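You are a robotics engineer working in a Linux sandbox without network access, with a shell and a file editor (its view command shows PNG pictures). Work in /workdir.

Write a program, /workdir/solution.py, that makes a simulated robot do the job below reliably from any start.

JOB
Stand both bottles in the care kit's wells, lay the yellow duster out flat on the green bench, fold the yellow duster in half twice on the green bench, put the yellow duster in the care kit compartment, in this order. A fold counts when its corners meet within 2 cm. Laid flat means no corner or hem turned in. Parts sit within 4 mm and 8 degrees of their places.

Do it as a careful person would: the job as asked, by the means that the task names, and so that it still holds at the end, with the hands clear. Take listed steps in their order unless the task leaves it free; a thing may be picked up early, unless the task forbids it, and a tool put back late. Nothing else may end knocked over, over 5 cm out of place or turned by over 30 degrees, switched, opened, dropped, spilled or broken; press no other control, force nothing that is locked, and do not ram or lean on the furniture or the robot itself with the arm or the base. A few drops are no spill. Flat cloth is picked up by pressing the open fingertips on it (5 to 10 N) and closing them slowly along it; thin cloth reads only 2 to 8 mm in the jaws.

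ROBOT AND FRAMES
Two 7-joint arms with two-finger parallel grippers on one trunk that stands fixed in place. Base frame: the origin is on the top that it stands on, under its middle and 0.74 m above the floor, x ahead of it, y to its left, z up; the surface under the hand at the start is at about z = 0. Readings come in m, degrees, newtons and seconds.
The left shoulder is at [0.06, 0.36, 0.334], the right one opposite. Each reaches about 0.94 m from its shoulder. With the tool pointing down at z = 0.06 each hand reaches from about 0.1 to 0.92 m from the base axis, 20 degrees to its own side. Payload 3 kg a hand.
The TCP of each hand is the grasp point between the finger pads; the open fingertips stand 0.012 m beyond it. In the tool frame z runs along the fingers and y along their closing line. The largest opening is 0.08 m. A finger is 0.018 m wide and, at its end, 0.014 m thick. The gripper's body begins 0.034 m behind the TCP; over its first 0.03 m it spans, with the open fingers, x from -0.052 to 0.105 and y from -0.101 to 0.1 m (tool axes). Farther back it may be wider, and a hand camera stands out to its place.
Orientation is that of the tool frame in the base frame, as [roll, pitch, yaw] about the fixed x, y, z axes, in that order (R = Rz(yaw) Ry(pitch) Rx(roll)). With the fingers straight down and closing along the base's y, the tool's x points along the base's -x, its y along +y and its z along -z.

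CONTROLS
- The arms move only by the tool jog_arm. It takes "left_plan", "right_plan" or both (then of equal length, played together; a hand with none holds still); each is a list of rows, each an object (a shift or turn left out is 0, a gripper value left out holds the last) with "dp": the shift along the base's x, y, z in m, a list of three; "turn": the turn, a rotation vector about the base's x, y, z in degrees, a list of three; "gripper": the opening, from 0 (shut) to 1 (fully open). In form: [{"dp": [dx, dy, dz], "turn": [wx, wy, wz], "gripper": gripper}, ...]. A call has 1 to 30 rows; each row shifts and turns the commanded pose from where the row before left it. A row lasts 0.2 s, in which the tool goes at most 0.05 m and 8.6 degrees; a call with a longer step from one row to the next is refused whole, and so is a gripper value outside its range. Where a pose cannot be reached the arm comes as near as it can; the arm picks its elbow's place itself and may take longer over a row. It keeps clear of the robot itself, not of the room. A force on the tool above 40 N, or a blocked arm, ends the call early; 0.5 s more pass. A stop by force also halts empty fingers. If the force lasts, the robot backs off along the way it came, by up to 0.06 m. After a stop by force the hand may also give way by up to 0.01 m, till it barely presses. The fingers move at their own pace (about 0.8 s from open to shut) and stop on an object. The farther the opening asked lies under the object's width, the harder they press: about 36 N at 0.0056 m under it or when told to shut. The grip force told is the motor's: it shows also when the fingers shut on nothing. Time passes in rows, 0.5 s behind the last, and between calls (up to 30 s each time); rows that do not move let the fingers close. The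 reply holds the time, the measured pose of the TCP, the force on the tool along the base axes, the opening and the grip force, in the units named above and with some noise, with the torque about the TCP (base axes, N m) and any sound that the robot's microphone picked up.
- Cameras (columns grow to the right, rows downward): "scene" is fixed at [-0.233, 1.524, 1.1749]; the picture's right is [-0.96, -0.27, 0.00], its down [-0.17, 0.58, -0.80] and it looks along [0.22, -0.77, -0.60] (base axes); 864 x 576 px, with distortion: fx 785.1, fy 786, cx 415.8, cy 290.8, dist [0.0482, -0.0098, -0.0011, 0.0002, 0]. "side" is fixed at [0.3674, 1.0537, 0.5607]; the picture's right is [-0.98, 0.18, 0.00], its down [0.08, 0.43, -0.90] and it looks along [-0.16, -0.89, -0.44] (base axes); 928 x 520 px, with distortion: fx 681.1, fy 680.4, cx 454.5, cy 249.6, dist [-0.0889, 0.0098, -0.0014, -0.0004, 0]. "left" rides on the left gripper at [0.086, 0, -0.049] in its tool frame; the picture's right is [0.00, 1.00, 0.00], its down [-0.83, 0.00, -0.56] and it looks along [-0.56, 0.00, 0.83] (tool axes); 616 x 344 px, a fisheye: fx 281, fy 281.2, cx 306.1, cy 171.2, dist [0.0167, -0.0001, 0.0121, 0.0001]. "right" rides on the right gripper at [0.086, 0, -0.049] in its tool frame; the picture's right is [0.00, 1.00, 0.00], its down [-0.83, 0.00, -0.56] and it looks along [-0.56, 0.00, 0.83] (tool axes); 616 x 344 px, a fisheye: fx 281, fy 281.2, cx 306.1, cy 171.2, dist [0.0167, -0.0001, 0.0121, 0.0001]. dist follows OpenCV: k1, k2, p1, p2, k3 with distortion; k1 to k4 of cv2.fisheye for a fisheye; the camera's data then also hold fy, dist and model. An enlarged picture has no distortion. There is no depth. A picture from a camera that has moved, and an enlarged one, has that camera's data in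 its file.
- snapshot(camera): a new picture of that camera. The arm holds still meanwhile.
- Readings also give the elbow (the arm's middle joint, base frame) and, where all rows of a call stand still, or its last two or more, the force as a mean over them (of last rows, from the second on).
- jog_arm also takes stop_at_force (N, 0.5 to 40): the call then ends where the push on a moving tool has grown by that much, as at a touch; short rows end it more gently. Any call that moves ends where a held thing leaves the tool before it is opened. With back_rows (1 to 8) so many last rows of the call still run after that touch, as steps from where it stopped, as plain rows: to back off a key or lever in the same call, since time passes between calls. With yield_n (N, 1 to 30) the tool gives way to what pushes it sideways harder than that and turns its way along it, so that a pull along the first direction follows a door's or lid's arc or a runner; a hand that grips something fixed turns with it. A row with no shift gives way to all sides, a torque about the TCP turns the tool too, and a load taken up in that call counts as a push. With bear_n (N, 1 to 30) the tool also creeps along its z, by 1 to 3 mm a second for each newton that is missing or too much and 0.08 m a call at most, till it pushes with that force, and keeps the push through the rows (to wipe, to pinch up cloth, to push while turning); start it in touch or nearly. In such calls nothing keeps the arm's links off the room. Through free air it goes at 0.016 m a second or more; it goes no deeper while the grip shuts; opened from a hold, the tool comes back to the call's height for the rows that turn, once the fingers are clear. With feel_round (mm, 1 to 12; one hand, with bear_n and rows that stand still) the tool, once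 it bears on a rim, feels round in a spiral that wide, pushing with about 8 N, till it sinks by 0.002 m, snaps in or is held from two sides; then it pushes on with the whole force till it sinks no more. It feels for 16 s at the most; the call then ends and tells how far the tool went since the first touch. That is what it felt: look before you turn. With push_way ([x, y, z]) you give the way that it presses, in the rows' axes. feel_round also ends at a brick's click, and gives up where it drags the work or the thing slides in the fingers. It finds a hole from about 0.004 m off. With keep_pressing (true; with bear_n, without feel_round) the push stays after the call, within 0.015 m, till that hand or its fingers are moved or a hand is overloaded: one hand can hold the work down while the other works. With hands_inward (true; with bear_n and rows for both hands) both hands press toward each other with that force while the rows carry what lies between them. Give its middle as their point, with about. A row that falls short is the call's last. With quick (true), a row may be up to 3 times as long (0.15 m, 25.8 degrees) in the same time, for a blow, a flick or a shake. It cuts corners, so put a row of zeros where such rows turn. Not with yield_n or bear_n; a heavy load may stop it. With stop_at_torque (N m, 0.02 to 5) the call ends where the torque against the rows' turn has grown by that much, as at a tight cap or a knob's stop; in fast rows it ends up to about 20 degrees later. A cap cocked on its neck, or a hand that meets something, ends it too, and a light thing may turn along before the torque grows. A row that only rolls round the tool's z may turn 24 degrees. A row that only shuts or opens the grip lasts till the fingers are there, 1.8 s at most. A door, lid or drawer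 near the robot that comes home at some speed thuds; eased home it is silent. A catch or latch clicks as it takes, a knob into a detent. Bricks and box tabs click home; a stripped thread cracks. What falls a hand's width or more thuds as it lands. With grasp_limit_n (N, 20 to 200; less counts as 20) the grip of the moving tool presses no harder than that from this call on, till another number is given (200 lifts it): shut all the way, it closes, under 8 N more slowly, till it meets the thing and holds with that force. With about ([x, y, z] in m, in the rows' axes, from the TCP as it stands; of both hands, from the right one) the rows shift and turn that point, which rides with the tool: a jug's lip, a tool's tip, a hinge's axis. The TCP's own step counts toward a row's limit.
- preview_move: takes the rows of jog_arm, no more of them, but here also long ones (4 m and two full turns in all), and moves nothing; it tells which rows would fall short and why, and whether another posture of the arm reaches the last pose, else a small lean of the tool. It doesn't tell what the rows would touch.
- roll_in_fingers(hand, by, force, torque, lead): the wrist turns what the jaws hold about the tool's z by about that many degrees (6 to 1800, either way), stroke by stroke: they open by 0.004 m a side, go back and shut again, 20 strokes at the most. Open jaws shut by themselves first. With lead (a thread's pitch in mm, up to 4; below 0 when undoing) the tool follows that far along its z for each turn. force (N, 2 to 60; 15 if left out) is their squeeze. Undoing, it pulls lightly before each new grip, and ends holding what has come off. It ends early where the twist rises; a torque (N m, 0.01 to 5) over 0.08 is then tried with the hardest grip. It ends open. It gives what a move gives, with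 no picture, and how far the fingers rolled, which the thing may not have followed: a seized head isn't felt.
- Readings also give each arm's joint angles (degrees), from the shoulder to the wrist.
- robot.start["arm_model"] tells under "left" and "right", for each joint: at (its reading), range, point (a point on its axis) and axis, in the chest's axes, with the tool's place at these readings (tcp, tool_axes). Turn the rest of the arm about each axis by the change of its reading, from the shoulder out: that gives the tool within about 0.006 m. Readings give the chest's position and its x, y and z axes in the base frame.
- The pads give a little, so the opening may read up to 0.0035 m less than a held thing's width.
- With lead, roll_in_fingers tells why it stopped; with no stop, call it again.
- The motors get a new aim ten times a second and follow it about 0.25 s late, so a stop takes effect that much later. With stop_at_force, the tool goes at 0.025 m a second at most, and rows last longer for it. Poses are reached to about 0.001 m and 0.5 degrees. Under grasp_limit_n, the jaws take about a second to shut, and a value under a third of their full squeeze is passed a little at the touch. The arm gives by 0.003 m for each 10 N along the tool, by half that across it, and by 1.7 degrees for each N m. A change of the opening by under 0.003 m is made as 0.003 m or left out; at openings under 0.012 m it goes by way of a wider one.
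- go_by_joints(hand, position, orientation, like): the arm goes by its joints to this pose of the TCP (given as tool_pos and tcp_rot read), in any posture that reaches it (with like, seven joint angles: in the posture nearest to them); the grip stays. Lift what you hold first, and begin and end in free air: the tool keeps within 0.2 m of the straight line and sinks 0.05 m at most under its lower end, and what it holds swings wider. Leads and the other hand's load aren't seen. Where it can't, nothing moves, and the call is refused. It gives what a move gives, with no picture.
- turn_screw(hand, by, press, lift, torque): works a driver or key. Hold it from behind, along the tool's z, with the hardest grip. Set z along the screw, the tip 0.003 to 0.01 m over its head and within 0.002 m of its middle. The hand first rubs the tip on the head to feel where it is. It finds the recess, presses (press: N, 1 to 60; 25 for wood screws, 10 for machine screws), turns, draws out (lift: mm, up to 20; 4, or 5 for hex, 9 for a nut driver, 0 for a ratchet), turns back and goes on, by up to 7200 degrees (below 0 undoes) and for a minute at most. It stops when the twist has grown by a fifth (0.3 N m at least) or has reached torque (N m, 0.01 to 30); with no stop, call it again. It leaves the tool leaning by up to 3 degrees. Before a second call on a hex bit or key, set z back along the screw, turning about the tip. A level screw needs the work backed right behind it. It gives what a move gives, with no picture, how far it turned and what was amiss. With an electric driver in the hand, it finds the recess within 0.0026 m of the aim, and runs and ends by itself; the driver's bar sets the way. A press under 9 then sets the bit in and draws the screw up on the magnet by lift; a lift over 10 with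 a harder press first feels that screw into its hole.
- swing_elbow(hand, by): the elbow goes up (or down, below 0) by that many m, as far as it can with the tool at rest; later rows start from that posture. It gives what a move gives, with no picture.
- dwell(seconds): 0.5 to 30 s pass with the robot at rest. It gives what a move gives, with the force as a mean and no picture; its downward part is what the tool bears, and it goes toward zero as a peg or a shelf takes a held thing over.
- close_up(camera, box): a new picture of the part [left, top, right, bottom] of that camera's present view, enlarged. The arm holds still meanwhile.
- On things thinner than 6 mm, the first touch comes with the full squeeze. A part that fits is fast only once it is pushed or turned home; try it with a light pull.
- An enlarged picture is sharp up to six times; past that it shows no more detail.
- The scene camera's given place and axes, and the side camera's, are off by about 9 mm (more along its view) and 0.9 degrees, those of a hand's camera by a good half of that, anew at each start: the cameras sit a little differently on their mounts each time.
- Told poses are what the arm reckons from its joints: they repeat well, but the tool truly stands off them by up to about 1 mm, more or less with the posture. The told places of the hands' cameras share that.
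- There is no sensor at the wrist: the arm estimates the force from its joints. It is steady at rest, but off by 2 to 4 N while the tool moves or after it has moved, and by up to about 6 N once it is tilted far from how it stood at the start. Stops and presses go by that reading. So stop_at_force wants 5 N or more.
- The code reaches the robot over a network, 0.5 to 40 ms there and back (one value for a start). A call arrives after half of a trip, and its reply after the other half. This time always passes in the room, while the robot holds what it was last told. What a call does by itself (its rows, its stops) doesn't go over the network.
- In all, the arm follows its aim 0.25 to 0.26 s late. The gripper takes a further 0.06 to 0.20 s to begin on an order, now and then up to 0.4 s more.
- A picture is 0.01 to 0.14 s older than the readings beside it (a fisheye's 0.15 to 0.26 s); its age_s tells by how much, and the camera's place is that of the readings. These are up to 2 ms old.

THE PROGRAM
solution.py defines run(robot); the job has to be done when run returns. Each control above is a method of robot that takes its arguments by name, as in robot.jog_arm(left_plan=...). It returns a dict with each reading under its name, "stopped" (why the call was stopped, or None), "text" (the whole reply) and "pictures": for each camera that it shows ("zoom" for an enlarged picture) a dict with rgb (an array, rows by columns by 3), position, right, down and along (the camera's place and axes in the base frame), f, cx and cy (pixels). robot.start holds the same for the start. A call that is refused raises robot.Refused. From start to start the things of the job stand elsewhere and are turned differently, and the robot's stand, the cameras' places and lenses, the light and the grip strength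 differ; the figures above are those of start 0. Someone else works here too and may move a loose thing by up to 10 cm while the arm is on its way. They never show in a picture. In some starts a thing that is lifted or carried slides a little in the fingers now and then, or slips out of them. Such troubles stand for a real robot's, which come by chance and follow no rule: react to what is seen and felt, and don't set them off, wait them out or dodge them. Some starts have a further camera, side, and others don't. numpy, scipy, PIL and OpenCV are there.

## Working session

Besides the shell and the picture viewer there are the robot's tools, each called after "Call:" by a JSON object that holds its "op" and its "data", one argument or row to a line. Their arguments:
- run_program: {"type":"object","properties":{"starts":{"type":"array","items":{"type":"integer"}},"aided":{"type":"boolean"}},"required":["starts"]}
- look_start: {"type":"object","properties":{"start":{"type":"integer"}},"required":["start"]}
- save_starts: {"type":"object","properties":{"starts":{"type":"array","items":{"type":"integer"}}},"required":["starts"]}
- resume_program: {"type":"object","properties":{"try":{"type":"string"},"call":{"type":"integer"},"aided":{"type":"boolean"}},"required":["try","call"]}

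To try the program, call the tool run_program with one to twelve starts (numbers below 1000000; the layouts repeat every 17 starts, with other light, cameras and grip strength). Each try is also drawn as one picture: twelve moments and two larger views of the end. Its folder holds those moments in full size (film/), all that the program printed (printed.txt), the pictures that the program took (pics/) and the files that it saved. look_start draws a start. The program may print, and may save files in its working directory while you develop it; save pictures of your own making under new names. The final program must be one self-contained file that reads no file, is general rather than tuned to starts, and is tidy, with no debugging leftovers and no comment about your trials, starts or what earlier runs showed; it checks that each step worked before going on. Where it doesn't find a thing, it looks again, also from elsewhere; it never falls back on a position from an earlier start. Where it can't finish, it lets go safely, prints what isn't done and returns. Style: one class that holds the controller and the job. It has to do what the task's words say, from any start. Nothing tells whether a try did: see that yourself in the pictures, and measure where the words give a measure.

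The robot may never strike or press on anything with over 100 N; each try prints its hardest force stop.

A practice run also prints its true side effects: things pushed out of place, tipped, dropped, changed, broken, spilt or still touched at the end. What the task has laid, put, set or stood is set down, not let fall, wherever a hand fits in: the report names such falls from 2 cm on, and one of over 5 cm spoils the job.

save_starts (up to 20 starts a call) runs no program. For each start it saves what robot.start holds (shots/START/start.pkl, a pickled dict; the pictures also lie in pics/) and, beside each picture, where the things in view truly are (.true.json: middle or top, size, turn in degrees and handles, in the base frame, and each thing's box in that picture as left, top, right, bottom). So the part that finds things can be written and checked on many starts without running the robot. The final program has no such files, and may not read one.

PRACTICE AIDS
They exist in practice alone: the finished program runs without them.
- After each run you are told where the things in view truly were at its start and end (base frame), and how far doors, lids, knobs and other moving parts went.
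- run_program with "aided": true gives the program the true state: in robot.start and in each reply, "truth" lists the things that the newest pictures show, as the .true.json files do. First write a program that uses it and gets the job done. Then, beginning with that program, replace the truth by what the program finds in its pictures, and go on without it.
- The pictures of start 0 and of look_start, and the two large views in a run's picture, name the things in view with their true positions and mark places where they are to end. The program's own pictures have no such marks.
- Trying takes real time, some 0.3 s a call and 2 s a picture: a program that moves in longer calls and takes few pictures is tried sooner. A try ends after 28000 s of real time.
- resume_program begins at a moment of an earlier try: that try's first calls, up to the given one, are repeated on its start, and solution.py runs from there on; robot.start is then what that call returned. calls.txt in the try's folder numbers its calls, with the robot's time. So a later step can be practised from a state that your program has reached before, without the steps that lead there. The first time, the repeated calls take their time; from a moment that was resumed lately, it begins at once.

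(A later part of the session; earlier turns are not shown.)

```bash
cd /workdir && cat src/70_fold.py src/80_stow.py src/90_job.py dev/debug.py dev/e_all.py; ls dev; sed -n 1,200p runs/066*/solution.py >/dev/null 2>&1; ls runs/066*
```

```text
    # ------------------------------------------------------------------ folding the duster

    @staticmethod
    def page_turn(starts, ends, asides):
        """The legs on which both hands pinch a strip's end, their wrists leaning apart, and turn it over.

        The corners at both ends, and how far beside the long edges the hands stay, are given for left and right.
        """
        legs = [{} for _ in range(7)]
        for hand, start, end, aside in zip(HANDS, starts, ends, asides):
            forward, grip = unit(end - start), PINCH_INSET + WIDE_PINCH
            origin, way = start + SIDE[hand] * aside * across(forward), np.linalg.norm(end - start) - grip - FLAP_SHORT
            for leg, (ahead, z, tip) in zip(legs, (
                    (-WIDE_PINCH / 2, 0.014, 0), (0.002, 0.05, 0), (0.2 * way, 0.09, 0), (0.54 * way, 0.11, 15),
                    (0.81 * way, 0.085, 22), (way - 0.004, 0.055, 25), (way, 0.045, 25))):
                leg[hand] = tipped(pose_of(origin + (grip + ahead) * forward, z, bearing(-forward) - 90 * SIDE[hand], -18,
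                                           opening=WIDE_PINCH), forward, -tip)
        return legs

    def strip_place(self, side):
        """Where the duster, folded once and lying along x, leaves the arms room for the second fold."""
        middles = grid(np.arange(0.34, 0.44, 0.01), np.arange(-0.02, 0.2, 0.01))
        corners = np.array([[1, 0.5], [1, -0.5]]) * side / 2
        legs = self.page_turn(corners, corners * [-1, 1], (0.02, 0.02))
        lack = sum(np.maximum(0.012 - self.margins(hand, changed(np.tile(leg[hand], (len(middles), 1)), middles + leg[hand][:2])), 0)
                   for leg in legs[::3] for hand in HANDS)
        lack += np.maximum(0.06 - self.ground_room(middles[:, None] + grid(*[np.linspace(-1, 1, 9)] * 2) * corners[0]).min(axis=1), 0)
        return middles[np.argmin(np.linalg.norm(middles - (0.41, 0.03), axis=1) + 10 * lack)]

    def fold_once(self, duster):
        """Lifts the duster along its middle, so that its halves hang side by side, and trails them down as one.

        Returns the direction from the open edge to the crease.
        """
        side = duster['size'].mean()
        middle, length, ground = self.strip_place(side), (side - PINCH) / 2, 2 * LAYER
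        travel = 1.25 * length + 0.05
        stops = [(travel, length + 0.05), (travel, length + 0.02 + ground), (travel - 0.04, length - 0.01 + ground),
                 (0.42 * travel, length / 2 + ground), (0.025, ground + 0.012), (0, ground + 0.004)]
        ways, courses = [], []
        for turns, angle in itertools.product(range(4), (90, 270)):
            corners, forward = np.roll(duster['quad'], turns, axis=0), heading(angle)
            ends = np.array([corners[:2].mean(axis=0), corners[2:].mean(axis=0)])
            ahead = -across(unit(ends[1] - ends[0]))
            turn, points = wrapped(angle - bearing(ahead)), ends + 0.018 * unit(ends[::-1] - ends) - 0.002 * ahead
            if abs(turn) < 120:
                path = self.path_to(middle + forward * (side / 4 - PINCH / 2), forward, stops)
                near_kit = np.maximum(0.04 - self.off_kit(path[0][:2] + np.outer(np.linspace(-side, side, 9) / 2, [1, 0])), 0)
                poses = [pose_of(point, 0.014, bearing(ahead) - 90, opening=PINCH) for point in points]
                ways.append((abs(turn) / 60 + 100 * near_kit.max(),
                             self.carry_tracks(poses, turn, path, np.linalg.norm(points[0] - points[1])), [0, 0]))
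                courses.append(forward)
        cost, index, legs = self.plan_tracks(ways)
        forward = courses[index]
        self.note('fold1', legs[0], cost)
        log('RES fold1', middle, forward)
        if (self.travel(legs[1]) and self.pinch(legs[0], 0.016)
                and self.move(*shut(legs[1:3]), step=0.012) and self.move(*shut(legs[3:5]), step=0.025)):
            self.duster_place = middle
            legs = self.stretched(shut(legs[5:]), np.linalg.norm(self.aim[LEFT][:2] - self.aim[RIGHT][:2]) + 0.02)
            if self.move(*legs[:2], {'rows': 2}, *legs[2:], {'rows': 1}, step=0.02):
                opened = [{hand: changed(pose, pose[:2] + forward * ahead, pose[2] + rise, opening=opening)
                           for hand, pose in legs[-1].items()} for ahead, rise, opening in (
                    (0.008, 0, 0.02), (0.018, 0, 0.04), (0.028, 0, 0.056), (0.04, 0.003, 0.056))]
                self.move(*opened[:3], {'rows': 2}, {**opened[3], 'step': 0.01})
        self.drop_cloth()
        return forward

    def fold_again(self, strip, crease):
        """Turns the strip's far end over onto its near one. Returns the direction in which it went."""
        by_x = strip['quad'][np.argsort(-strip['quad'][:, 0])]
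        starts, ends = (pair[np.argsort(-pair[:, 1])] for pair in (by_x[:2], by_x[2:]))
        forward = unit(np.sum(ends - starts, axis=0))
        legs = self.page_turn(starts, ends, [0.024 if SIDE[hand] * crease[1] > 0 else 0.019 for hand in HANDS])
        self.note('fold2', legs[0], min(self.margins(h, [l[h] for l in legs]).min() for h in HANDS) * 1000)
        if (self.travel(self.above(legs[0], 0.04)) and self.reachable(legs)
                and self.pinch(legs[0], 0.016, forward, [TWO_LAYERS] * 2, 0.002)
                and self.move({**shut(legs)[1], 'step': 0.012}, *shut(legs[2:]), step=0.025)):
            self.move(*({hand: tipped(changed(pose, pose[:2] + forward * ahead, z, opening=opening), forward, tip)
                         for hand, pose in legs[-1].items()} for ahead, z, tip, opening in (
                (0.006, 0.045, 0, 0.018), (0.014, 0.043, 5, 0.03), (0.014, 0.043, 5, 0.03), (0.006, TRAVEL_HEIGHT, 5, 0.03))))
            self.duster_place = 0.25 * starts.mean(axis=0) + 0.75 * ends.mean(axis=0)
            open_end, crease_end = sorted(ends, key=lambda end: end @ crease)
            self.V['wipe'](self)
            for end, aside in ((open_end, 0.031), (crease_end, -0.035)):
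                self.turn_out(end + aside * unit(crease_end - open_end) - (FLAP_SHORT + 0.034) * forward, forward)
        self.drop_cloth()
        return forward

    def turn_out(self, anchor, forward):
        """Flips the hem that a pinch has left turned back: one fingertip holds the cloth, the other pushes the hem."""
        openings = np.linspace(0.008, FULL_OPENING, 10)
        track = np.array([pose_of(anchor + forward * opening / 2, 0.018, bearing(forward) - 90, opening=opening)
                          for opening in openings[[0, -1]]])
        legs = self.plan_tracks([(0, [track], [0])], STEADY)[2]
        if self.travel(self.above(legs[0], 0.04)):
            (hand, pose), = self.press(legs[0], 0.018, 0.002).items()
            self.move(*({hand: tipped(changed(pose, pose[:2] + forward * (opening - openings[0]) / 2, opening=opening), forward,
                                      -np.degrees(0.0008 / (opening + 0.014)))} for opening in openings), {'rows': 2})
            self.move({hand: changed(self.aim[hand], z=TRAVEL_HEIGHT)})

    # ------------------------------------------------------------------ putting the duster away

    def slide_way(self, packet, goal, turn):
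        """The cost and the (x, y, turn) stops of a way on which the folded duster slides clear of everything."""
        start, rim = packet['middle'], packet['frame'] - packet['middle']
        rim = np.concatenate([rim, rim / 3, (rim + np.roll(rim, 1, axis=0)) / 2])
        vias = grid(*(mean + np.arange(-5, 6) * 0.04 for mean in (start + goal) / 2), [0, turn / 2, turn])
        share = np.linspace(0, 1, 7)[:, None, None]
        first, last = np.append(start, 0), np.append(goal, turn)
        stops = np.concatenate([first + (vias - first) * share[:-1], vias + (last - vias) * share])
        angles = np.radians(stops[..., 2, None, None])
        points = stops[..., None, :2] + np.cos(angles) * rim + np.sin(angles) * rim[:, ::-1] * [-1, 1]
        lack = np.maximum(0.015 - self.ground_room(points).min(axis=-1), 0)
        costs = 100 * lack.sum(axis=0) + 2 * np.linalg.norm(np.diff(stops[..., :2], axis=0), axis=-1).sum(axis=0)
        return costs.min(), stops[::2, np.argmin(costs)]

    def plan_stroke(self, stops):
        """The legs on which one hand slides the folded duster through as many of the stops as it can."""
        for count in range(len(stops), 1, -1):
            track = np.array([pose_of(stop[:2], 0.02, stop[2], opening=0.06) for stop in stops[:count]])
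            legs = self.plan_tracks([(0, [changed(track, yaw=track[:, 3] + angle)], [0]) for angle in range(0, 180, 20)], 0.1)[2]
            if self.feasible(legs):
                return legs
        raise Trouble('the folded duster cannot be slid to the kit')

    def slide(self, stops):
        """Presses open fingertips on the folded duster's middle and slides it through (x, y, turn) stops."""
        while len(stops) > 1:
            legs = self.plan_stroke(stops)
            self.note('slide', legs[0], len(legs))
            if not self.travel(self.above(legs[0], 0.045)):
                return
            (hand, pressed), = self.press(legs[0], 0.025, 0.0008).items()
            self.move(*(self.above(leg, pressed[2] - self.touch_height(pressed)) for leg in legs[1:]), step=0.02)
            self.duster_place = self.aim[hand][:2]
            self.move({hand: changed(self.aim[hand], z=TRAVEL_HEIGHT)})
            stops = stops[len(legs) - 1:]

    def entry(self, angle):
        """For the folded duster coming from this side of the kit: where its middle waits, and where the drag ends."""
        middle, outward = COMPARTMENT_MIDDLE - [0.012 * abs(np.sin(np.radians(angle))), 0], heading(angle)
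        diamond = turned(SQUARE * DUSTER / 4, angle + 45)
        diamond = np.concatenate([diamond + (np.roll(diamond, 1, axis=0) - diamond) * share for share in (0, 0.25, 0.5, 0.75)])
        back = next(back for back in np.arange(0.15, 0.4, 0.005)
                    if (np.abs(middle + back * outward + diamond) - KIT_HALF).max(axis=1).min() > 0.035)
        ahead = min(0.085, *((COMPARTMENT_HALF - 0.03) / np.maximum(np.abs(outward), 0.01)))
        return self.on_kit(middle + back * outward), self.on_kit(middle - ahead * outward)

    def drag_ways(self, tip, forward, end, cost=0.0):
        """Ways on which the jaws take the folded duster's closed corner and draw it over the kit's rim."""
        start = tip - BEAK * forward
        stops = ((start, 0.014, 0), (start + 0.015 * forward, 0.055, 0), (0.6 * start + 0.4 * end, 0.055, 1),
                 (end - 0.06 * forward, 0.055, 1), (end, 0.034, 1))
        return [(cost + abs(twist) / 20, [np.array([
            pose_of(xy, z, bearing(forward) + twist * share, opening=0.078 if z < 0.02 else 0.03) for xy, z, share in stops])], [0])
            for twist in (0, -45, 45)]

    def plan_entry(self, packet, closed):
        """The stops of the slide, and the direction and the end of the drag, that get the duster into the kit."""
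        ways, courses = [], []
        for angle, farther in itertools.product(range(60, 301, 15), (0.0, 0.1)):
            forward, (waiting, end) = -heading(angle + self.kit[2]), self.entry(angle)
            waiting = waiting - farther * forward
            cost, stops = self.slide_way(packet, waiting, wrapped(bearing(forward) - bearing(closed)))
            if cost < 30:
                cost += abs(wrapped(angle - 45, 90)) / 30 + 10 * farther
                ways += self.drag_ways(waiting + 0.113 * forward, forward, end, cost)
                courses += [(stops, forward, end)] * 3
        cost, index, legs = self.plan_tracks(ways, 0.02)
        log('RES entry', round(wrapped(bearing(-courses[index][1]) - self.kit[2])), round(cost, 1), round(ways[index][0], 1), [(h, [l[h][3:6].round().tolist() for l in legs[::2]], legs[0][h][:2]) for h in legs[0]])
        return courses[index]

    def draw_in(self, packet, forward, end):
        """Takes the folded duster by its leading corner and draws it over the kit's rim."""
        tip = max(packet['frame'], key=lambda corner: corner @ forward)
        cost, _, legs = self.plan_tracks(self.drag_ways(tip, unit(tip - packet['middle']), end), 0.02)
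        self.note('drag', legs[0], cost)
        if cost < 2 * WORST_COST and self.travel(self.above(legs[0], 0.045)) and self.pinch(legs[0], 0.012, depth=0.0):
            if self.move({**shut(legs)[1], 'step': 0.012}, *shut(legs[2:]), step=0.015):
                self.duster_place = self.on_kit(COMPARTMENT_MIDDLE)
        self.drop_cloth()

    def overhang_of(self, packet):
        """How far the folded duster's middle, and its outline, lie beyond the compartment's walls."""
        return [(np.abs(turned(points - self.on_kit(COMPARTMENT_MIDDLE), -self.kit[2])) - COMPARTMENT_HALF).max()
                for points in (packet['middle'], packet['outline'])]

    def put_away(self, packet, closed):
        """Slides the folded duster next to the kit, its closed corner first, and draws it into the compartment.

        Returns whether it lies there still folded.
        """
        entry = None
        for _ in range(8):
            closed = unit(max(packet['frame'] - packet['middle'], key=lambda corner: corner @ closed))
            middle, outline = self.overhang_of(packet)
            log('RES overhang', round(middle, 3), round(outline, 3))
            if outline < -0.002:
                return True
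            if middle < -0.03:
                turn = wrapped(self.kit[2] - bearing(packet['frame'][1] - packet['frame'][0]), 90)
                self.slide(np.linspace([*packet['middle'], 0], [*self.on_kit(COMPARTMENT_MIDDLE), turn], 3))
            elif entry and np.linalg.norm(packet['middle'] - entry[0][-1, :2]) < 0.03 and closed @ entry[1] > 0.95:
                self.draw_in(packet, *entry[1:])
            else:
                self.check_kit()
                entry = self.plan_entry(packet, closed)
                self.slide(entry[0])
                closed = entry[1]
            packet = self.see_duster()
            if not self.is_folded(packet, 2):
                break
        return False

    # ------------------------------------------------------------------ the job

    def stow_duster(self):
        """Lays the duster flat, folds it twice and puts it away; begins anew where a step has come out badly."""
        for _ in range(10):
            try:
                crease = self.fold_once(self.lay_flat())
                strip = self.see_duster()
                if self.is_folded(strip, 1):
                    forward = self.fold_again(strip, crease)
                    packet = self.see_duster()
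                    if self.is_folded(packet, 2) and self.put_away(packet, crease - forward):
                        return
            except Trouble as trouble:
                print('beginning anew:', trouble)
                log('RES trouble', trouble)
                self.drop_cloth()
        raise Trouble('the duster is not folded and put away')


# ======================= development only =======================
import time, pickle
np.set_printoptions(precision=3, suppress=True, linewidth=220)
LOG = open('log.txt', 'w')
def log(*a):
    print(*a, file=LOG, flush=True)

class TimeUp(Exception): pass
class Spy:
    def __init__(self, robot):
        self.last = 0; self.r = robot; self.start = robot.start; self.Refused = robot.Refused
        self.t0 = time.time(); self.n = 0; self.truth = {}; self.note(robot.start)
        self.id = STARTS.get(tuple(robot.start['left_tool_pos']), -1)
    def note(self, s):
        for t in s.get('truth') or []:
            was = self.truth.get(t['name'])
            if was and any(k in t['name'] for k in ('kit', 'bottle', 'brush', ' tin')) and 'centre' in t and np.linalg.norm(np.subtract(t['centre'], was['centre'])) > 0.003:
                log('RES MOVED', t['name'], was['centre'], t['centre'], t.get('tilt'))
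            self.truth[t['name']] = t
            if t['name'] == 'yellow duster' and t['own_corners'] != getattr(self, 'last', 0) and s.get('pictures'):
                self.last = t['own_corners']
                C = np.array(t['own_corners'])
                log('   truth', t['own_corners'], 'open', t['lies_open'], 'top', t['top_z'], 'sides', np.linalg.norm(C - np.roll(C, -1, 0), axis=1))
    def __getattr__(self, name):
        f = getattr(self.r, name)
        def call(**kw):
            s = f(**kw); self.n += 1
            head = f"  #{self.n} {name} rt={time.time()-self.t0:.0f} t={s.get('clock')}"
            if name == 'jog_arm':
                extra = [l for l in s['text'].split('\n') if not l.startswith(('clock', 'left_', 'right_', 'chest', 'left joints', 'right joints', 'stop'))]
                for h in HANDS:
                    if h + '_plan' in kw:
                        head += f" | {h[0]}{len(kw[h+'_plan'])} {s[h+'_tool_pos']} F={s[h+'_wrist_force']} o={s[h+'_opening']} g={s[h+'_finger_force']}"
                if s['stopped'] or extra: head += f"\n  !! {s['stopped']} {extra} q={s['left_joint angles']} {s['right_joint angles']}"
            log(head); self.note(s)
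            return s
        return call

LIMIT = 1700
def note(self, what, poses=None, cost=0):
    duster = self.duster
    if time.time() - self.robot.t0 > LIMIT and what in ('hang', 'tips', 'hem', 'corners', 'frame'): raise TimeUp
    self.count = getattr(self, 'count', 0) + 1
    v = duster['view']; mid = duster['middle']; cell = 0.001; o = mid - 0.24
    im = np.clip(top_view(v, v['rgb'], o, (480, 480), cell, 0.002), 0, 255).astype(np.uint8)[..., ::-1].copy()
    px = lambda p: tuple(int(round(t)) for t in ((np.asarray(p)[:2] - o) / cell)[::-1])
    T = self.robot.truth.get('yellow duster')
    if T:
        for c in T['own_corners']: cv2.circle(im, px(c), 5, (0, 0, 255), 1, cv2.LINE_AA)
    for h, p in (poses or {}).items():
        u = heading(p[3] + 90) * p[6] / 2
        cv2.line(im, px(p[:2] - u), px(p[:2] + u), (255, 0, 0) if h == LEFT else (255, 0, 255), 2, cv2.LINE_AA)
    cv2.putText(im, f"{self.robot.id}.{self.count} {what} a={duster['area']:.2f} T={T['lies_open'] if T else '-'}", (3, 470), 0, 0.8, (255, 255, 255), 2, cv2.LINE_AA)
    cv2.imwrite(f'n{self.count:02d}.jpg', im)
    log('RES note', self.count, what, round(cost, 1), round(duster['area'], 3), T['lies_open'] if T else '', 'call', self.robot.n, 'rt', round(time.time() - self.robot.t0))
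    keep = {k: v[k] for k in v if k not in ('red', 'blue', 'light', 'bench', 'yellow', 'smooth', 'shading')}
    pickle.dump(dict(view=keep, truth=T, kit=self.kit, bottles=self.bottles, walls=self.walls, room=None if self.room is None else self.room.astype(np.float16), err=self.camera_error, bench=self.bench_colour, aim=self.aim, call=self.robot.n), open(f'n{self.count:02d}.pkl', 'wb'))
Job.note = note

def peek(j, tag, forward, save=True):
    if not getattr(j, 'peeking', False): return
    j.move({h: j.aim[h] for h in HANDS}, {'rows': 1})
    j.peeks = getattr(j, 'peeks', 0) + 1
    out = []
    for h in HANDS:
        p = j.measured(h)
        if p[2] > 0.299 and j.rests(h): continue
        v = j.picture(h, p[:3] - [0, 0, 0.012], 280)
        if save: cv2.imwrite(f'p{j.peeks:03d}{h[0]}_{tag}.jpg', cv2.resize(v['rgb'][..., ::-1], (480, round(480 * v['rgb'].shape[0] / v['rgb'].shape[1])), interpolation=cv2.INTER_AREA))
        C = np.array(j.robot.truth['yellow duster']['own_corners'])
        text = h[0] + f" o={j.state[h+'_opening']}"
        for k in range(4):
            d = C[k] - p[:3]
            if np.linalg.norm(d) < 0.1: text += f" c{k}({1000*d[:2]@forward:.0f},{1000*d[:2]@across(forward):.0f},{1000*d[2]+12:.0f})"
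        out.append(text)
    log('RES peek', j.peeks, tag, ' | '.join(out))
Job.peek = peek

def report(j, what, variant=''):
    C = np.array(j.robot.truth['yellow duster']['own_corners'])
    D = np.linalg.norm(C[:, None] - C, axis=2) * 1000
    log('RES RESULT', what, variant, 'd01 d23 d12 d30 d02 d13', np.round([D[0, 1], D[2, 3], D[1, 2], D[3, 0], D[0, 2], D[1, 3]]), j.duster['size'], round(j.duster['fill'], 2))
    j.note(what)
    return C

def glance(j, tag):
    if not getattr(j, 'peeking', False): return
    j.peeks = getattr(j, 'peeks', 0) + 1
    hands = [h for h in HANDS if not j.rests(h)]
    mid = np.mean([j.aim[h][:3] for h in hands], axis=0); mid[2] = mid[2] / 2 + 0.01
    for cam in ('scene',):
        if not hasattr(j, 'fixed'):
            j.fixed = j.robot.snapshot(camera=cam)['pictures'][cam]
        c = j.fixed
        p = pixels_of(dict(c, place=np.array(c['position']), axes=np.array([c['right'], c['down'], c['along']]).T), mid)
        r = 0.2 * c['f'] / np.linalg.norm(mid - c['position'])
        p = np.clip(p, r + 1, np.array(c['rgb'].shape[1::-1]) - r - 1)
        v = j.robot.close_up(camera=cam, box=[int(p[0] - r), int(p[1] - 0.75 * r), int(p[0] + r), int(p[1] + 0.75 * r)])['pictures']['zoom']
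        cv2.imwrite(f'g{j.peeks:03d}_{tag}.jpg', cv2.resize(v['rgb'][..., ::-1], (480, 360), interpolation=cv2.INTER_AREA))
    log('RES glance', j.peeks, tag, j.robot.truth['yellow duster']['own_corners'], [j.state[h + '_opening'] for h in hands], [j.aim[h][:3] for h in hands])
Job.glance = glance
LIMIT = 2300
def is_folded(j, d, layers):
    C = report(j, f'F{layers}')[:, :2]
    D = np.sort(np.linalg.norm(C[:, None] - C, axis=2), axis=1)
    if layers == 1: return 0.11 < d['size'][0] < 0.2 and d['size'][1] > 0.25 and D[:, 1].max() < 0.03
    return d['size'][1] < 0.22 and D.max() < 0.035
Job.is_folded = is_folded
def wipe(j):
    v = j.picture(RIGHT, raised(j.duster_place, 0.01), 300)
    log('RES before wipe', j.robot.truth['yellow duster']['own_corners'])
Job.V = dict(wipe=wipe)

def run(robot):
    j = Job(Spy(robot))
    j.chance = np.random.default_rng(j.robot.id + 5)
    j.survey()
    for name in BOTTLES:
        try: j.stow_bottle(name)
        except Trouble as t: log('RES trouble', t)
    try:
        j.stow_duster()
        j.note('DONE')
    except TimeUp:
        pass
    j.travel({})
base0.py
base1.py
base2.py
base3.py
build.sh
debug.py
e_all.py
e_all_resume.py
e_bottle.py
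e_flat.py
e_fold.py
e_land.py
e_pinch.py
e_put.py
e_study.py
e_study_f2.py
e_study_land.py
e_study_put.py
e_study_turn.py
e_survey.py
e_tmp.py
fake.py
lg.py
mkstate.py
mont.py
seq.py
side.py
starts.py
state.py
state_ear.py
state_flap.py
state_flat.py
state_packet.py
state_strip.py
calls.txt
film
film.png
log.txt
n01.jpg
n01.pkl
pics
printed.txt
solution.py
```

```bash
cd /workdir && sed -n 40,62p src/20_motion.py; awk '/def iron/,0' runs/066*/solution.py | head -120; cat dev/lg.py; cat tmp/twill.py; cat dev/state_flat.py | cut -c1-300
```

```text
        if not hands:
            return True
        track = [{hand: self.aim[hand] for hand in hands}]
        for leg in legs:
            begin = track[-1]
            shift = {hand: leg.get(hand, begin[hand]) - begin[hand] for hand in hands}
            rows = max(leg.get('rows', 1), *(
                int(np.ceil(max(np.linalg.norm(d[:3]) / leg.get('step', step), np.linalg.norm(d[3:6]) / 8.0) - 1e-6))
                for d in shift.values()))
            for row in range(1, rows + 1):
                track.append({hand: changed(begin[hand] + shift[hand] * row / rows,
                                            opening=begin[hand][6] + shift[hand][6]) for hand in hands})
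        while len(track) > 1:
            part = track[:31]
            if self.play(part, options):
                track = track[len(part) - 1:]
            elif options or 'left the tool' not in str(self.state['stopped']) or not all(map(self.holds_cloth, hands)):
                return False
            else:
                done = np.argmin([sum(np.linalg.norm((stop[hand] - self.aim[hand])[:3]) for hand in hands) for stop in part])
                track = [{hand: self.aim[hand] for hand in hands}] + track[done + 1:]
                if len(track) > 1:
                    track.insert(1, {hand: (track[0][hand] + track[1][hand]) / 2 for hand in hands})
def iron(j, point, outward, depth, seconds):
    anchor = point - 0.052 * outward
    openings = np.linspace(0.014, 0.034, 4)
    track = np.array([pose_of(anchor + outward * (opening / 2 + 0.007), 0.018, bearing(outward) - 90, opening=opening) for opening in openings[[0, -1]]])
    cost, _, legs = j.plan_tracks([(0, [track], [0])], STEADY)
    log('RES iron', cost, legs[0])
    if j.travel(j.above(legs[0], 0.04)):
        (hand, pose), = j.press(legs[0], 0.018, 0.001).items()
        j.move(*({hand: tipped(changed(pose, pose[:2] + outward * (opening - openings[0]) / 2, opening=opening), outward,
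                                  -np.degrees(0.0008 / (opening + 0.014)))} for opening in openings), {'rows': 2})
        if depth:
            j.move({hand: changed(j.aim[hand], z=j.aim[hand][2] - depth, roll=0), 'step': 0.002}, {'rows': 2})
            j.state = j.robot.dwell(seconds=seconds)
            log('RES force', j.state[hand + '_wrist_force'])
        j.move({hand: changed(j.aim[hand], z=TRAVEL_HEIGHT)})
        v = j.picture(hand, raised(point, 0.0), 200)
        log('RES after', depth, seconds, j.robot.truth['yellow duster']['own_corners'])

def run(robot):
    j = resumed(robot)
    j.duster = j.see_duster()
    point, outward = np.array([0.158, 0.16]), unit(np.array([0.165 - 0.493, 0.153 + 0.117]))
    for depth, seconds in ((0, 0), (0.003, 1), (0.007, 3), (0.007, 25)):
        iron(j, point, outward, depth, seconds)
    j.state = j.robot.dwell(seconds=20)
    j.see_duster(); j.note('end')
    log('RES end', j.robot.truth['yellow duster']['own_corners'])
import sys,re,glob
pat=sys.argv[2] if len(sys.argv)>2 else 'RES|!!'
for f in sorted(glob.glob(sys.argv[1]+'/log.txt')):
    print('===',f.split('/')[1])
    for l in open(f):
        if 'changed by as much' in l: continue
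        if re.search(pat,l):
            l=l.rstrip().replace('; the commanded pose is now the measured one','').replace(' (the readings are from after the stop)','').replace('out of reach, approached as far as the arm can','OOR').replace('the force on the tool passed its limit at','F>').replace('array','').replace('stopped in ','')
            l=re.sub(r'\s+',' ',l)
            print(l[:int(sys.argv[3]) if len(sys.argv)>3 else 220])
import sys,glob,pickle,numpy as np,cv2
sys.path.insert(0,'dev'); from mont import mont
exec(open('src/00_head.py').read()+open('src/10_math.py').read())
ims=[];labs=[]
for f in sorted(glob.glob('runs/065_start*/n*.pkl')):
    d=pickle.load(open(f,'rb')); T=d['truth']
    if T['lies_open']<0.94: continue
    v=d['view']; C=np.array(T['own_corners'])[:,:2]; m=C.mean(0); cell=0.0005; n=320
    im=top_view(v,np.log(v['rgb'][...,:2].mean(2)+4),m-n*cell/2,(n,n),cell,0.002)
    im=(im-blurred(im,8))*np.outer(np.hanning(n),np.hanning(n))
    F=np.abs(np.fft.fftshift(np.fft.fft2(im))); 
    k=grid(*[np.arange(n)-n//2]*2).reshape(n,n,2); r=np.linalg.norm(k,axis=2)
    G=blurred(F**2,1.0)*(r>12); p=np.array(np.unravel_index(G.argmax(),G.shape))-n//2
    print(f[9:], 'period mm',round(n*cell/np.linalg.norm(p)*1000,1),'angle to diag13',round(wrapped(bearing(p)-bearing(C[3]-C[1]),180)),'peak/med',round(G.max()/np.median(G[abs(r-np.linalg.norm(p))<3]),1), v['rgb'].shape)
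    if len(ims)<12 and (not labs or labs[-1][:7]!=f[9:16]):
        ims.append(cv2.cvtColor(np.clip(np.log(F+1e-3)*60+150,0,255).astype(np.uint8),cv2.COLOR_GRAY2BGR)); labs.append(f[9:])
mont(ims,cols=6,w=320,labels=labs)

def resumed(robot):
    import zlib, base64
    S = pickle.loads(zlib.decompress(base64.b64decode("eJzt3Xts1PYdAHBffOHCqwHGJlZVON2qEVWCwR4VZW1/KRf1Nk5JV9aqEe0a8nDwsctduEdDUsBmI4QMdzxiCmWbhLRHB5uCtqGCtIo7dRpjtKPiUQGClkunlkG1EVZWAoTc/Dgnvjv7bN/ZR5Z+v3+g+Pz9fT8/+/ezfXckNuPcceEQJsZarpLFf+CLcOwXAtHWto559U3BEDmvNeqP+BpCoYYOjp1SHyKbgoFwJBRtinC9HFsqZ
    spy = Spy(robot); spy.id = S['id']
    spy.start = dict(robot.start, pictures={h: dict(c, rgb=np.zeros(c['rgb'], np.uint8)) for h, c in S['cams'].items()})
    spy.start['arm_model'] = {'left': {'at': [22.17, 18.28, 5.32, 100.55, -1.9, 61.29, 28.18], 'range': [[-164.0, 164.0], [-99.0, 99.0], [-164.0, 164.0], [6.0, 174.0], [-164.0, 164.0], [-33.0, 179.0], [-209.0, 119.0]], 'point': [[0.06, 0.36, 0.0], [0.06, 0.36, 0.0], [0.1518, 0.3226, 0.3001], [0.2211
    j = Job(spy)
    j.kit, j.bottles, j.walls, j.camera_error, j.bench_colour, j.aim = S['kit'], S['bottles'], S['walls'], S['err'], S['bench'], S['aim']
    j.free = np.unpackbits(S['free'])[:450 * 800].reshape(450, 800)
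    j.free = cv2.morphologyEx(j.free, cv2.MORPH_CLOSE, disc(14))
    j.room = cv2.distanceTransform(j.free.astype(np.uint8), cv2.DIST_L2, 5) * MAP_CELL
    j.duster_place = np.mean(S['truth']['own_corners'], axis=0)[:2]
    return j
```

```bash
cd /workdir && python3 dev/lg.py 'runs/065_start*' 'RES note|RESULT|trouble' 150 | head -220
```

```text
=== 065_start0
RES note 1 hang 4.0 0.148 0.15 call 41 rt 104
RES note 2 hang 1.0 0.354 0.33 call 56 rt 197
RES note 3 hem 4.5 0.492 0.46 call 69 rt 258
RES note 4 corners 7.1 0.694 0.64 call 101 rt 409
RES note 5 hem 7.1 0.725 0.67 call 130 rt 500
RES note 6 tug 5.5 0.979 0.9 call 154 rt 615
RES note 7 tug 8.0 1.052 0.97 call 167 rt 650
RES note 8 corners 7.0 1.077 0.99 call 181 rt 690
RES note 9 tug 26.3 0.871 0.8 call 214 rt 835
RES note 10 frame 9.2 1.02 0.93 call 227 rt 879
RES note 11 tug 12.8 0.877 0.8 call 251 rt 976
RES note 12 fold1 4.6 1.07 0.97 call 261 rt 1017
RES RESULT F1 d01 d23 d12 d30 d02 d13 [299. 313. 28. 7. 319. 294.] [0.161 0.323] 0.96
RES note 13 F1 0 0.557 0.51 call 284 rt 1130
RES note 14 fold2 4.8 0.557 0.51 call 284 rt 1130
RES RESULT F2 d01 d23 d12 d30 d02 d13 [28. 8. 28. 14. 12. 34.] [0.165 0.167] 0.95
RES note 15 F2 0 0.291 0.28 call 321 rt 1296
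RES note 16 slide 7 0.291 0.28 call 324 rt 1304
RES RESULT F2 d01 d23 d12 d30 d02 d13 [28. 7. 27. 14. 13. 33.] [0.164 0.167] 0.96
RES note 17 F2 0 0.291 0.27 call 336 rt 1356
RES note 18 drag 2.7 0.291 0.27 call 336 rt 1356
RES RESULT F2 d01 d23 d12 d30 d02 d13 [26. 3. 27. 13. 12. 30.] [0.147 0.166] 0.83
RES note 19 F2 0 0.224 0.2 call 350 rt 1463
RES note 20 slide 3 0.224 0.2 call 350 rt 1464
RES RESULT F2 d01 d23 d12 d30 d02 d13 [27. 4. 27. 11. 12. 30.] [0.129 0.171] 0.87
RES note 21 F2 0 0.215 0.2 call 360 rt 1497
RES note 22 slide 3 0.215 0.2 call 360 rt 1497
RES RESULT F2 d01 d23 d12 d30 d02 d13 [27. 3. 28. 11. 12. 29.] [0.131 0.174] 0.83
RES note 23 F2 0 0.209 0.19 call 370 rt 1525
RES note 24 slide 3 0.209 0.19 call 370 rt 1525
RES RESULT F2 d01 d23 d12 d30 d02 d13 [28. 4. 28. 12. 13. 30.] [0.131 0.176] 0.79
RES note 25 F2 0 0.203 0.18 call 380 rt 1552
RES note 26 slide 3 0.203 0.18 call 380 rt 1552
RES RESULT F2 d01 d23 d12 d30 d02 d13 [28. 4. 28. 11. 12. 30.] [0.135 0.175] 0.81
RES note 27 F2 0 0.214 0.2 call 390 rt 1578
RES note 28 DONE 0 0.214 0.2 call 390 rt 1578
=== 065_start1
RES note 1 hang 3.1 0.189 0.18 call 41 rt 102
RES note 2 hang 1.1 0.365 0.33 call 56 rt 184
RES note 3 hem 6.1 0.401 0.37 call 69 rt 254
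RES note 4 hem 6.3 0.377 0.35 call 97 rt 414
RES note 5 hem 5.6 0.472 0.44 call 121 rt 538
RES note 6 hem 5.8 0.393 0.36 call 142 rt 677
RES note 7 hang 1.0 0.311 0.29 call 165 rt 839
RES note 8 hang 1.1 0.228 0.21 call 180 rt 921
RES note 9 hem 3.5 0.347 0.32 call 193 rt 1003
RES note 10 hang 1.4 0.353 0.33 call 229 rt 1251
RES note 11 hang 2.2 0.361 0.33 call 241 rt 1320
RES note 12 hang 1.6 0.362 0.33 call 256 rt 1417
RES note 13 hem 4.1 0.374 0.35 call 269 rt 1482
RES note 14 hem 4.0 0.364 0.34 call 299 rt 1690
RES note 15 hem 3.9 0.363 0.34 call 325 rt 1844
RES note 16 hang 1.2 0.475 0.44 call 345 rt 1979
RES note 17 tips 4.3 0.279 0.27 call 358 rt 2035
RES note 18 hang 1.3 0.447 0.42 call 376 rt 2176
RES note 19 hang 1.9 0.301 0.29 call 388 rt 2243
=== 065_start12
RES note 1 hang 3.9 0.171 0.16 call 41 rt 110
RES note 2 hang 1.1 0.303 0.27 call 53 rt 200
RES note 3 hem 7.1 0.349 0.32 call 66 rt 311
RES note 4 hem 6.1 0.478 0.44 call 88 rt 422
RES note 5 hang 1.9 0.478 0.44 call 112 rt 509
RES note 6 tips 4.0 0.358 0.34 call 128 rt 583
RES note 7 hem 5.6 0.474 0.44 call 147 rt 723
RES note 8 frame 5.4 0.857 0.78 call 171 rt 902
RES note 9 corners 7.7 0.838 0.77 call 195 rt 1025
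RES note 10 frame 8.1 0.922 0.84 call 217 rt 1122
RES note 11 hem 5.6 0.719 0.66 call 239 rt 1285
RES note 12 corners 7.8 0.923 0.84 call 263 rt 1447
RES note 13 frame 12.5 0.907 0.83 call 285 rt 1540
RES note 14 corners 5.0 1.088 0.99 call 309 rt 1661
RES note 15 frame 8.2 0.889 0.82 call 333 rt 1782
RES note 16 corners 12.6 0.923 0.84 call 357 rt 1929
RES note 17 corners 7.0 0.968 0.89 call 378 rt 2056
RES note 18 hem 6.9 0.938 0.86 call 406 rt 2210
=== 065_start15
RES note 1 hang 1.8 0.209 0.19 call 53 rt 114
RES note 2 hem 6.0 0.456 0.42 call 67 rt 177
RES note 3 hang 2.3 0.443 0.41 call 94 rt 271
RES note 4 hang 1.2 0.358 0.34 call 109 rt 340
RES note 5 hang 2.2 0.309 0.29 call 121 rt 390
RES note 6 hang 1.4 0.249 0.24 call 133 rt 468
RES note 7 tips 5.7 0.345 0.32 call 146 rt 548
RES note 8 hem 5.8 0.573 0.53 call 165 rt 649
RES note 9 hem 8.2 0.566 0.52 call 191 rt 730
RES note 10 tug 7.4 0.989 0.9 call 213 rt 844
RES note 11 tug 23.6 1.041 0.95 call 226 rt 871
RES note 12 corners 7.5 1.061 0.96 call 239 rt 898
RES note 13 tug 40.8 0.866 0.79 call 261 rt 981
RES note 14 tug 1.7 0.878 0.8 call 274 rt 1017
RES note 15 hang 6.8 0.961 0.87 call 286 rt 1055
RES note 16 hem 7.8 0.415 0.39 call 299 rt 1131
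RES note 17 hem 8.7 0.419 0.39 call 329 rt 1289
RES note 18 hem 11.3 0.666 0.62 call 351 rt 1395
RES note 19 hem 10.2 0.639 0.59 call 382 rt 1535
RES note 20 hem 7.1 0.555 0.51 call 418 rt 1730
RES note 21 hang 2.0 0.54 0.5 call 451 rt 1949
RES note 22 hem 6.2 0.411 0.39 call 466 rt 2019
RES note 23 hang 2.1 0.466 0.43 call 487 rt 2175
RES note 24 hang 2.0 0.382 0.36 call 499 rt 2235
=== 065_start2
RES note 1 hang 2.1 0.176 0.18 call 40 rt 105
RES note 2 hem 6.5 0.506 0.46 call 56 rt 190
RES note 3 hem 4.6 0.621 0.57 call 86 rt 350
RES note 4 corners 8.9 0.906 0.83 call 122 rt 557
RES note 5 frame 8.5 1.098 1.0 call 144 rt 662
RES note 6 frame 9.1 0.879 0.81 call 168 rt 788
RES note 7 frame 7.8 0.873 0.8 call 193 rt 961
RES note 8 corners 8.6 1.078 0.99 call 217 rt 1095
RES note 9 frame 12.9 0.965 0.88 call 247 rt 1240
RES note 10 frame 9.6 0.878 0.81 call 269 rt 1343
RES note 11 hang 1.4 0.547 0.51 call 287 rt 1462
RES note 12 tips 4.4 0.326 0.31 call 303 rt 1543
RES note 13 hem 5.9 0.446 0.41 call 319 rt 1673
RES note 14 corners 10.3 0.882 0.8 call 341 rt 1791
RES note 15 frame 4.6 0.883 0.82 call 365 rt 1947
RES note 16 tug 5.9 0.915 0.83 call 386 rt 2066
RES note 17 tug 23.3 1.027 0.94 call 401 rt 2121
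RES note 18 corners 3.7 1.069 0.97 call 414 rt 2169
RES note 19 tug 2.8 0.884 0.81 call 438 rt 2299
RES note 20 tug 15.5 1.042 0.95 call 451 rt 2331
=== 065_start3
RES note 1 hang 2.6 0.178 0.16 call 40 rt 108
RES note 2 hang 0.7 0.303 0.28 call 52 rt 171
RES note 3 hem 4.3 0.441 0.4 call 65 rt 239
RES note 4 hem 3.7 0.414 0.38 call 104 rt 482
RES note 5 hem 6.3 0.541 0.49 call 125 rt 611
RES note 6 frame 10.9 0.943 0.85 call 151 rt 732
RES note 7 tug 17.3 0.93 0.84 call 184 rt 917
RES note 8 tug 24.4 0.984 0.89 call 197 rt 944
RES note 9 corners 6.9 0.98 0.88 call 210 rt 982
RES note 10 tug 38.5 0.814 0.73 call 234 rt 1097
RES note 11 tug 4.7 0.823 0.75 call 250 rt 1162
RES note 12 corners 8.5 0.829 0.76 call 263 rt 1213
RES note 13 tug 4.9 0.998 0.91 call 287 rt 1311
RES note 14 tug 7.9 1.047 0.94 call 300 rt 1350
RES note 15 corners 5.4 1.05 0.94 call 313 rt 1387
RES note 16 frame 9.4 0.921 0.84 call 334 rt 1478
RES note 17 tug 8.0 0.875 0.8 call 367 rt 1610
RES note 18 frame 7.0 0.978 0.89 call 380 rt 1637
RES note 19 frame 4.2 0.837 0.76 call 401 rt 1715
RES note 20 frame 10.2 0.918 0.83 call 425 rt 1840
RES note 21 corners 4.8 1.041 0.94 call 451 rt 1945
RES note 22 corners 7.6 1.037 0.94 call 476 rt 2054
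RES note 23 tug 5.7 1.041 0.94 call 497 rt 2206
RES note 24 tug 5.4 1.067 0.96 call 511 rt 2243
RES note 25 corners 4.8 1.061 0.96 call 525 rt 2272
RES note 26 tug 5.7 0.943 0.87 call 549 rt 2367
RES note 27 fold1 2.6 1.114 1.0 call 559 rt 2395
RES RESULT F1 d01 d23 d12 d30 d02 d13 [302. 316. 26. 6. 321. 297.] [0.163 0.322] 0.98
RES note 28 F1 0 0.569 0.52 call 582 rt 2561
RES note 29 fold2 5.7 0.569 0.52 call 582 rt 2561
RES RESULT F2 d01 d23 d12 d30 d02 d13 [116. 22. 25. 134. 141. 29.] [0.167 0.168] 0.87
RES note 30 F2 0 0.272 0.26 call 623 rt 2741
=== 065_start4
RES note 1 hang 1.2 0.17 0.17 call 40 rt 109
RES note 2 hang 1.0 0.311 0.29 call 55 rt 195
RES note 3 hem 6.8 0.335 0.32 call 68 rt 271
RES note 4 hem 6.2 0.419 0.41 call 92 rt 423
RES note 5 hem 7.3 0.528 0.5 call 117 rt 567
RES note 6 hem 4.2 0.692 0.65 call 141 rt 717
RES note 7 tug 7.2 0.841 0.78 call 166 rt 877
RES note 8 corners 6.9 0.885 0.81 call 188 rt 927
RES note 9 tug 2.7 0.917 0.86 call 209 rt 1044
RES note 10 fold1 4.2 1.085 1.0 call 219 rt 1071
RES RESULT F1 d01 d23 d12 d30 d02 d13 [298. 311. 21. 7. 314. 295.] [0.16 0.318] 0.97
RES note 11 F1 0 0.548 0.53 call 242 rt 1223
RES note 12 fold2 7.0 0.548 0.53 call 242 rt 1223
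RES RESULT F2 d01 d23 d12 d30 d02 d13 [35. 35. 22. 13. 46. 26.] [0.163 0.164] 0.87
RES note 13 F2 0 0.257 0.25 call 282 rt 1417
RES note 14 hang 2.0 0.258 0.25 call 286 rt 1424
RES note 15 hang 0.9 0.18 0.16 call 298 rt 1519
RES note 16 hang 1.0 0.255 0.24 call 313 rt 1618
RES note 17 hem 6.2 0.403 0.38 call 329 rt 1681
RES note 18 hem 5.3 0.519 0.49 call 362 rt 1899
RES note 19 frame 5.3 0.737 0.68 call 384 rt 2023
RES note 20 hem 7.3 0.546 0.52 call 408 rt 2199
RES note 21 hem 6.0 0.566 0.53 call 433 rt 2300
=== 065_start5
RES note 1 hang 3.7 0.157 0.15 call 50 rt 129
RES note 2 hang 1.2 0.285 0.27 call 62 rt 193
RES note 3 hang 1.4 0.295 0.28 call 77 rt 291
RES note 4 hem 6.4 0.357 0.34 call 92 rt 380
RES note 5 hem 7.0 0.608 0.55 call 113 rt 482
RES note 6 hang 2.2 0.553 0.51 call 135 rt 617
RES note 7 hang 1.1 0.337 0.31 call 150 rt 704
RES note 8 tips 3.8 0.3 0.28 call 163 rt 757
RES note 9 hem 5.6 0.544 0.5 call 180 rt 875
RES note 10 tug 21.8 0.952 0.86 call 204 rt 970
RES note 11 tug 8.9 0.994 0.91 call 218 rt 1022
RES note 12 corners 5.3 1.007 0.92 call 232 rt 1060
RES note 13 corners 7.0 0.947 0.87 call 257 rt 1215
RES note 14 fold1 2.6 1.117 1.0 call 278 rt 1372
RES RESULT F1 d01 d23 d12 d30 d02 d13 [317. 309. 2. 15. 317. 309.] [0.163 0.322] 0.96
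RES note 15 F1 0 0.563 0.52 call 301 rt 1499
RES note 16 fold2 -1.6 0.563 0.52 call 301 rt 1499
RES RESULT F2 d01 d23 d12 d30 d02 d13 [32. 9. 2. 31. 30. 8.] [0.16 0.162] 0.97
RES note 17 F2 0 0.277 0.26 call 332 rt 1622
RES note 18 slide 7 0.277 0.26 call 335 rt 1630
RES RESULT F2 d01 d23 d12 d30 d02 d13 [32. 8. 2. 30. 30. 8.] [0.161 0.163] 0.97
RES note 19 F2 0 0.281 0.27 call 346 rt 1674
RES note 20 drag 7.5 0.281 0.27 call 346 rt 1674
RES RESULT F2 d01 d23 d12 d30 d02 d13 [6. 6. 2. 5. 4. 6.] [0.165 0.17 ] 0.84
RES note 21 F2 0 0.261 0.23 call 360 rt 1749
RES note 22 slide 3 0.261 0.23 call 360 rt 1750
RES RESULT F2 d01 d23 d12 d30 d02 d13 [13. 8. 5. 6. 9. 10.] [0.163 0.169] 0.91
RES note 23 F2 0 0.279 0.26 call 373 rt 1787
RES note 24 DONE 0 0.279 0.26 call 373 rt 1787
=== 065_start6
RES note 1 hang 1.7 0.182 0.17 call 50 rt 126
RES note 2 hang 0.8 0.301 0.28 call 62 rt 187
RES note 3 hang 0.8 0.29 0.27 call 88 rt 335
RES note 4 hem 5.6 0.331 0.3 call 104 rt 427
RES note 5 corners 9.0 0.585 0.55 call 134 rt 632
RES note 6 corners 6.7 1.091 0.99 call 159 rt 747
RES note 7 tug 4.8 0.943 0.87 call 183 rt 887
RES note 8 fold1 4.4 1.091 0.99 call 193 rt 910
RES RESULT F1 d01 d23 d12 d30 d02 d13 [ 7. 4. 316. 319. 322. 313.] [0.161 0.324] 0.97
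RES note 9 F1 0 0.561 0.51 call 216 rt 1031
```

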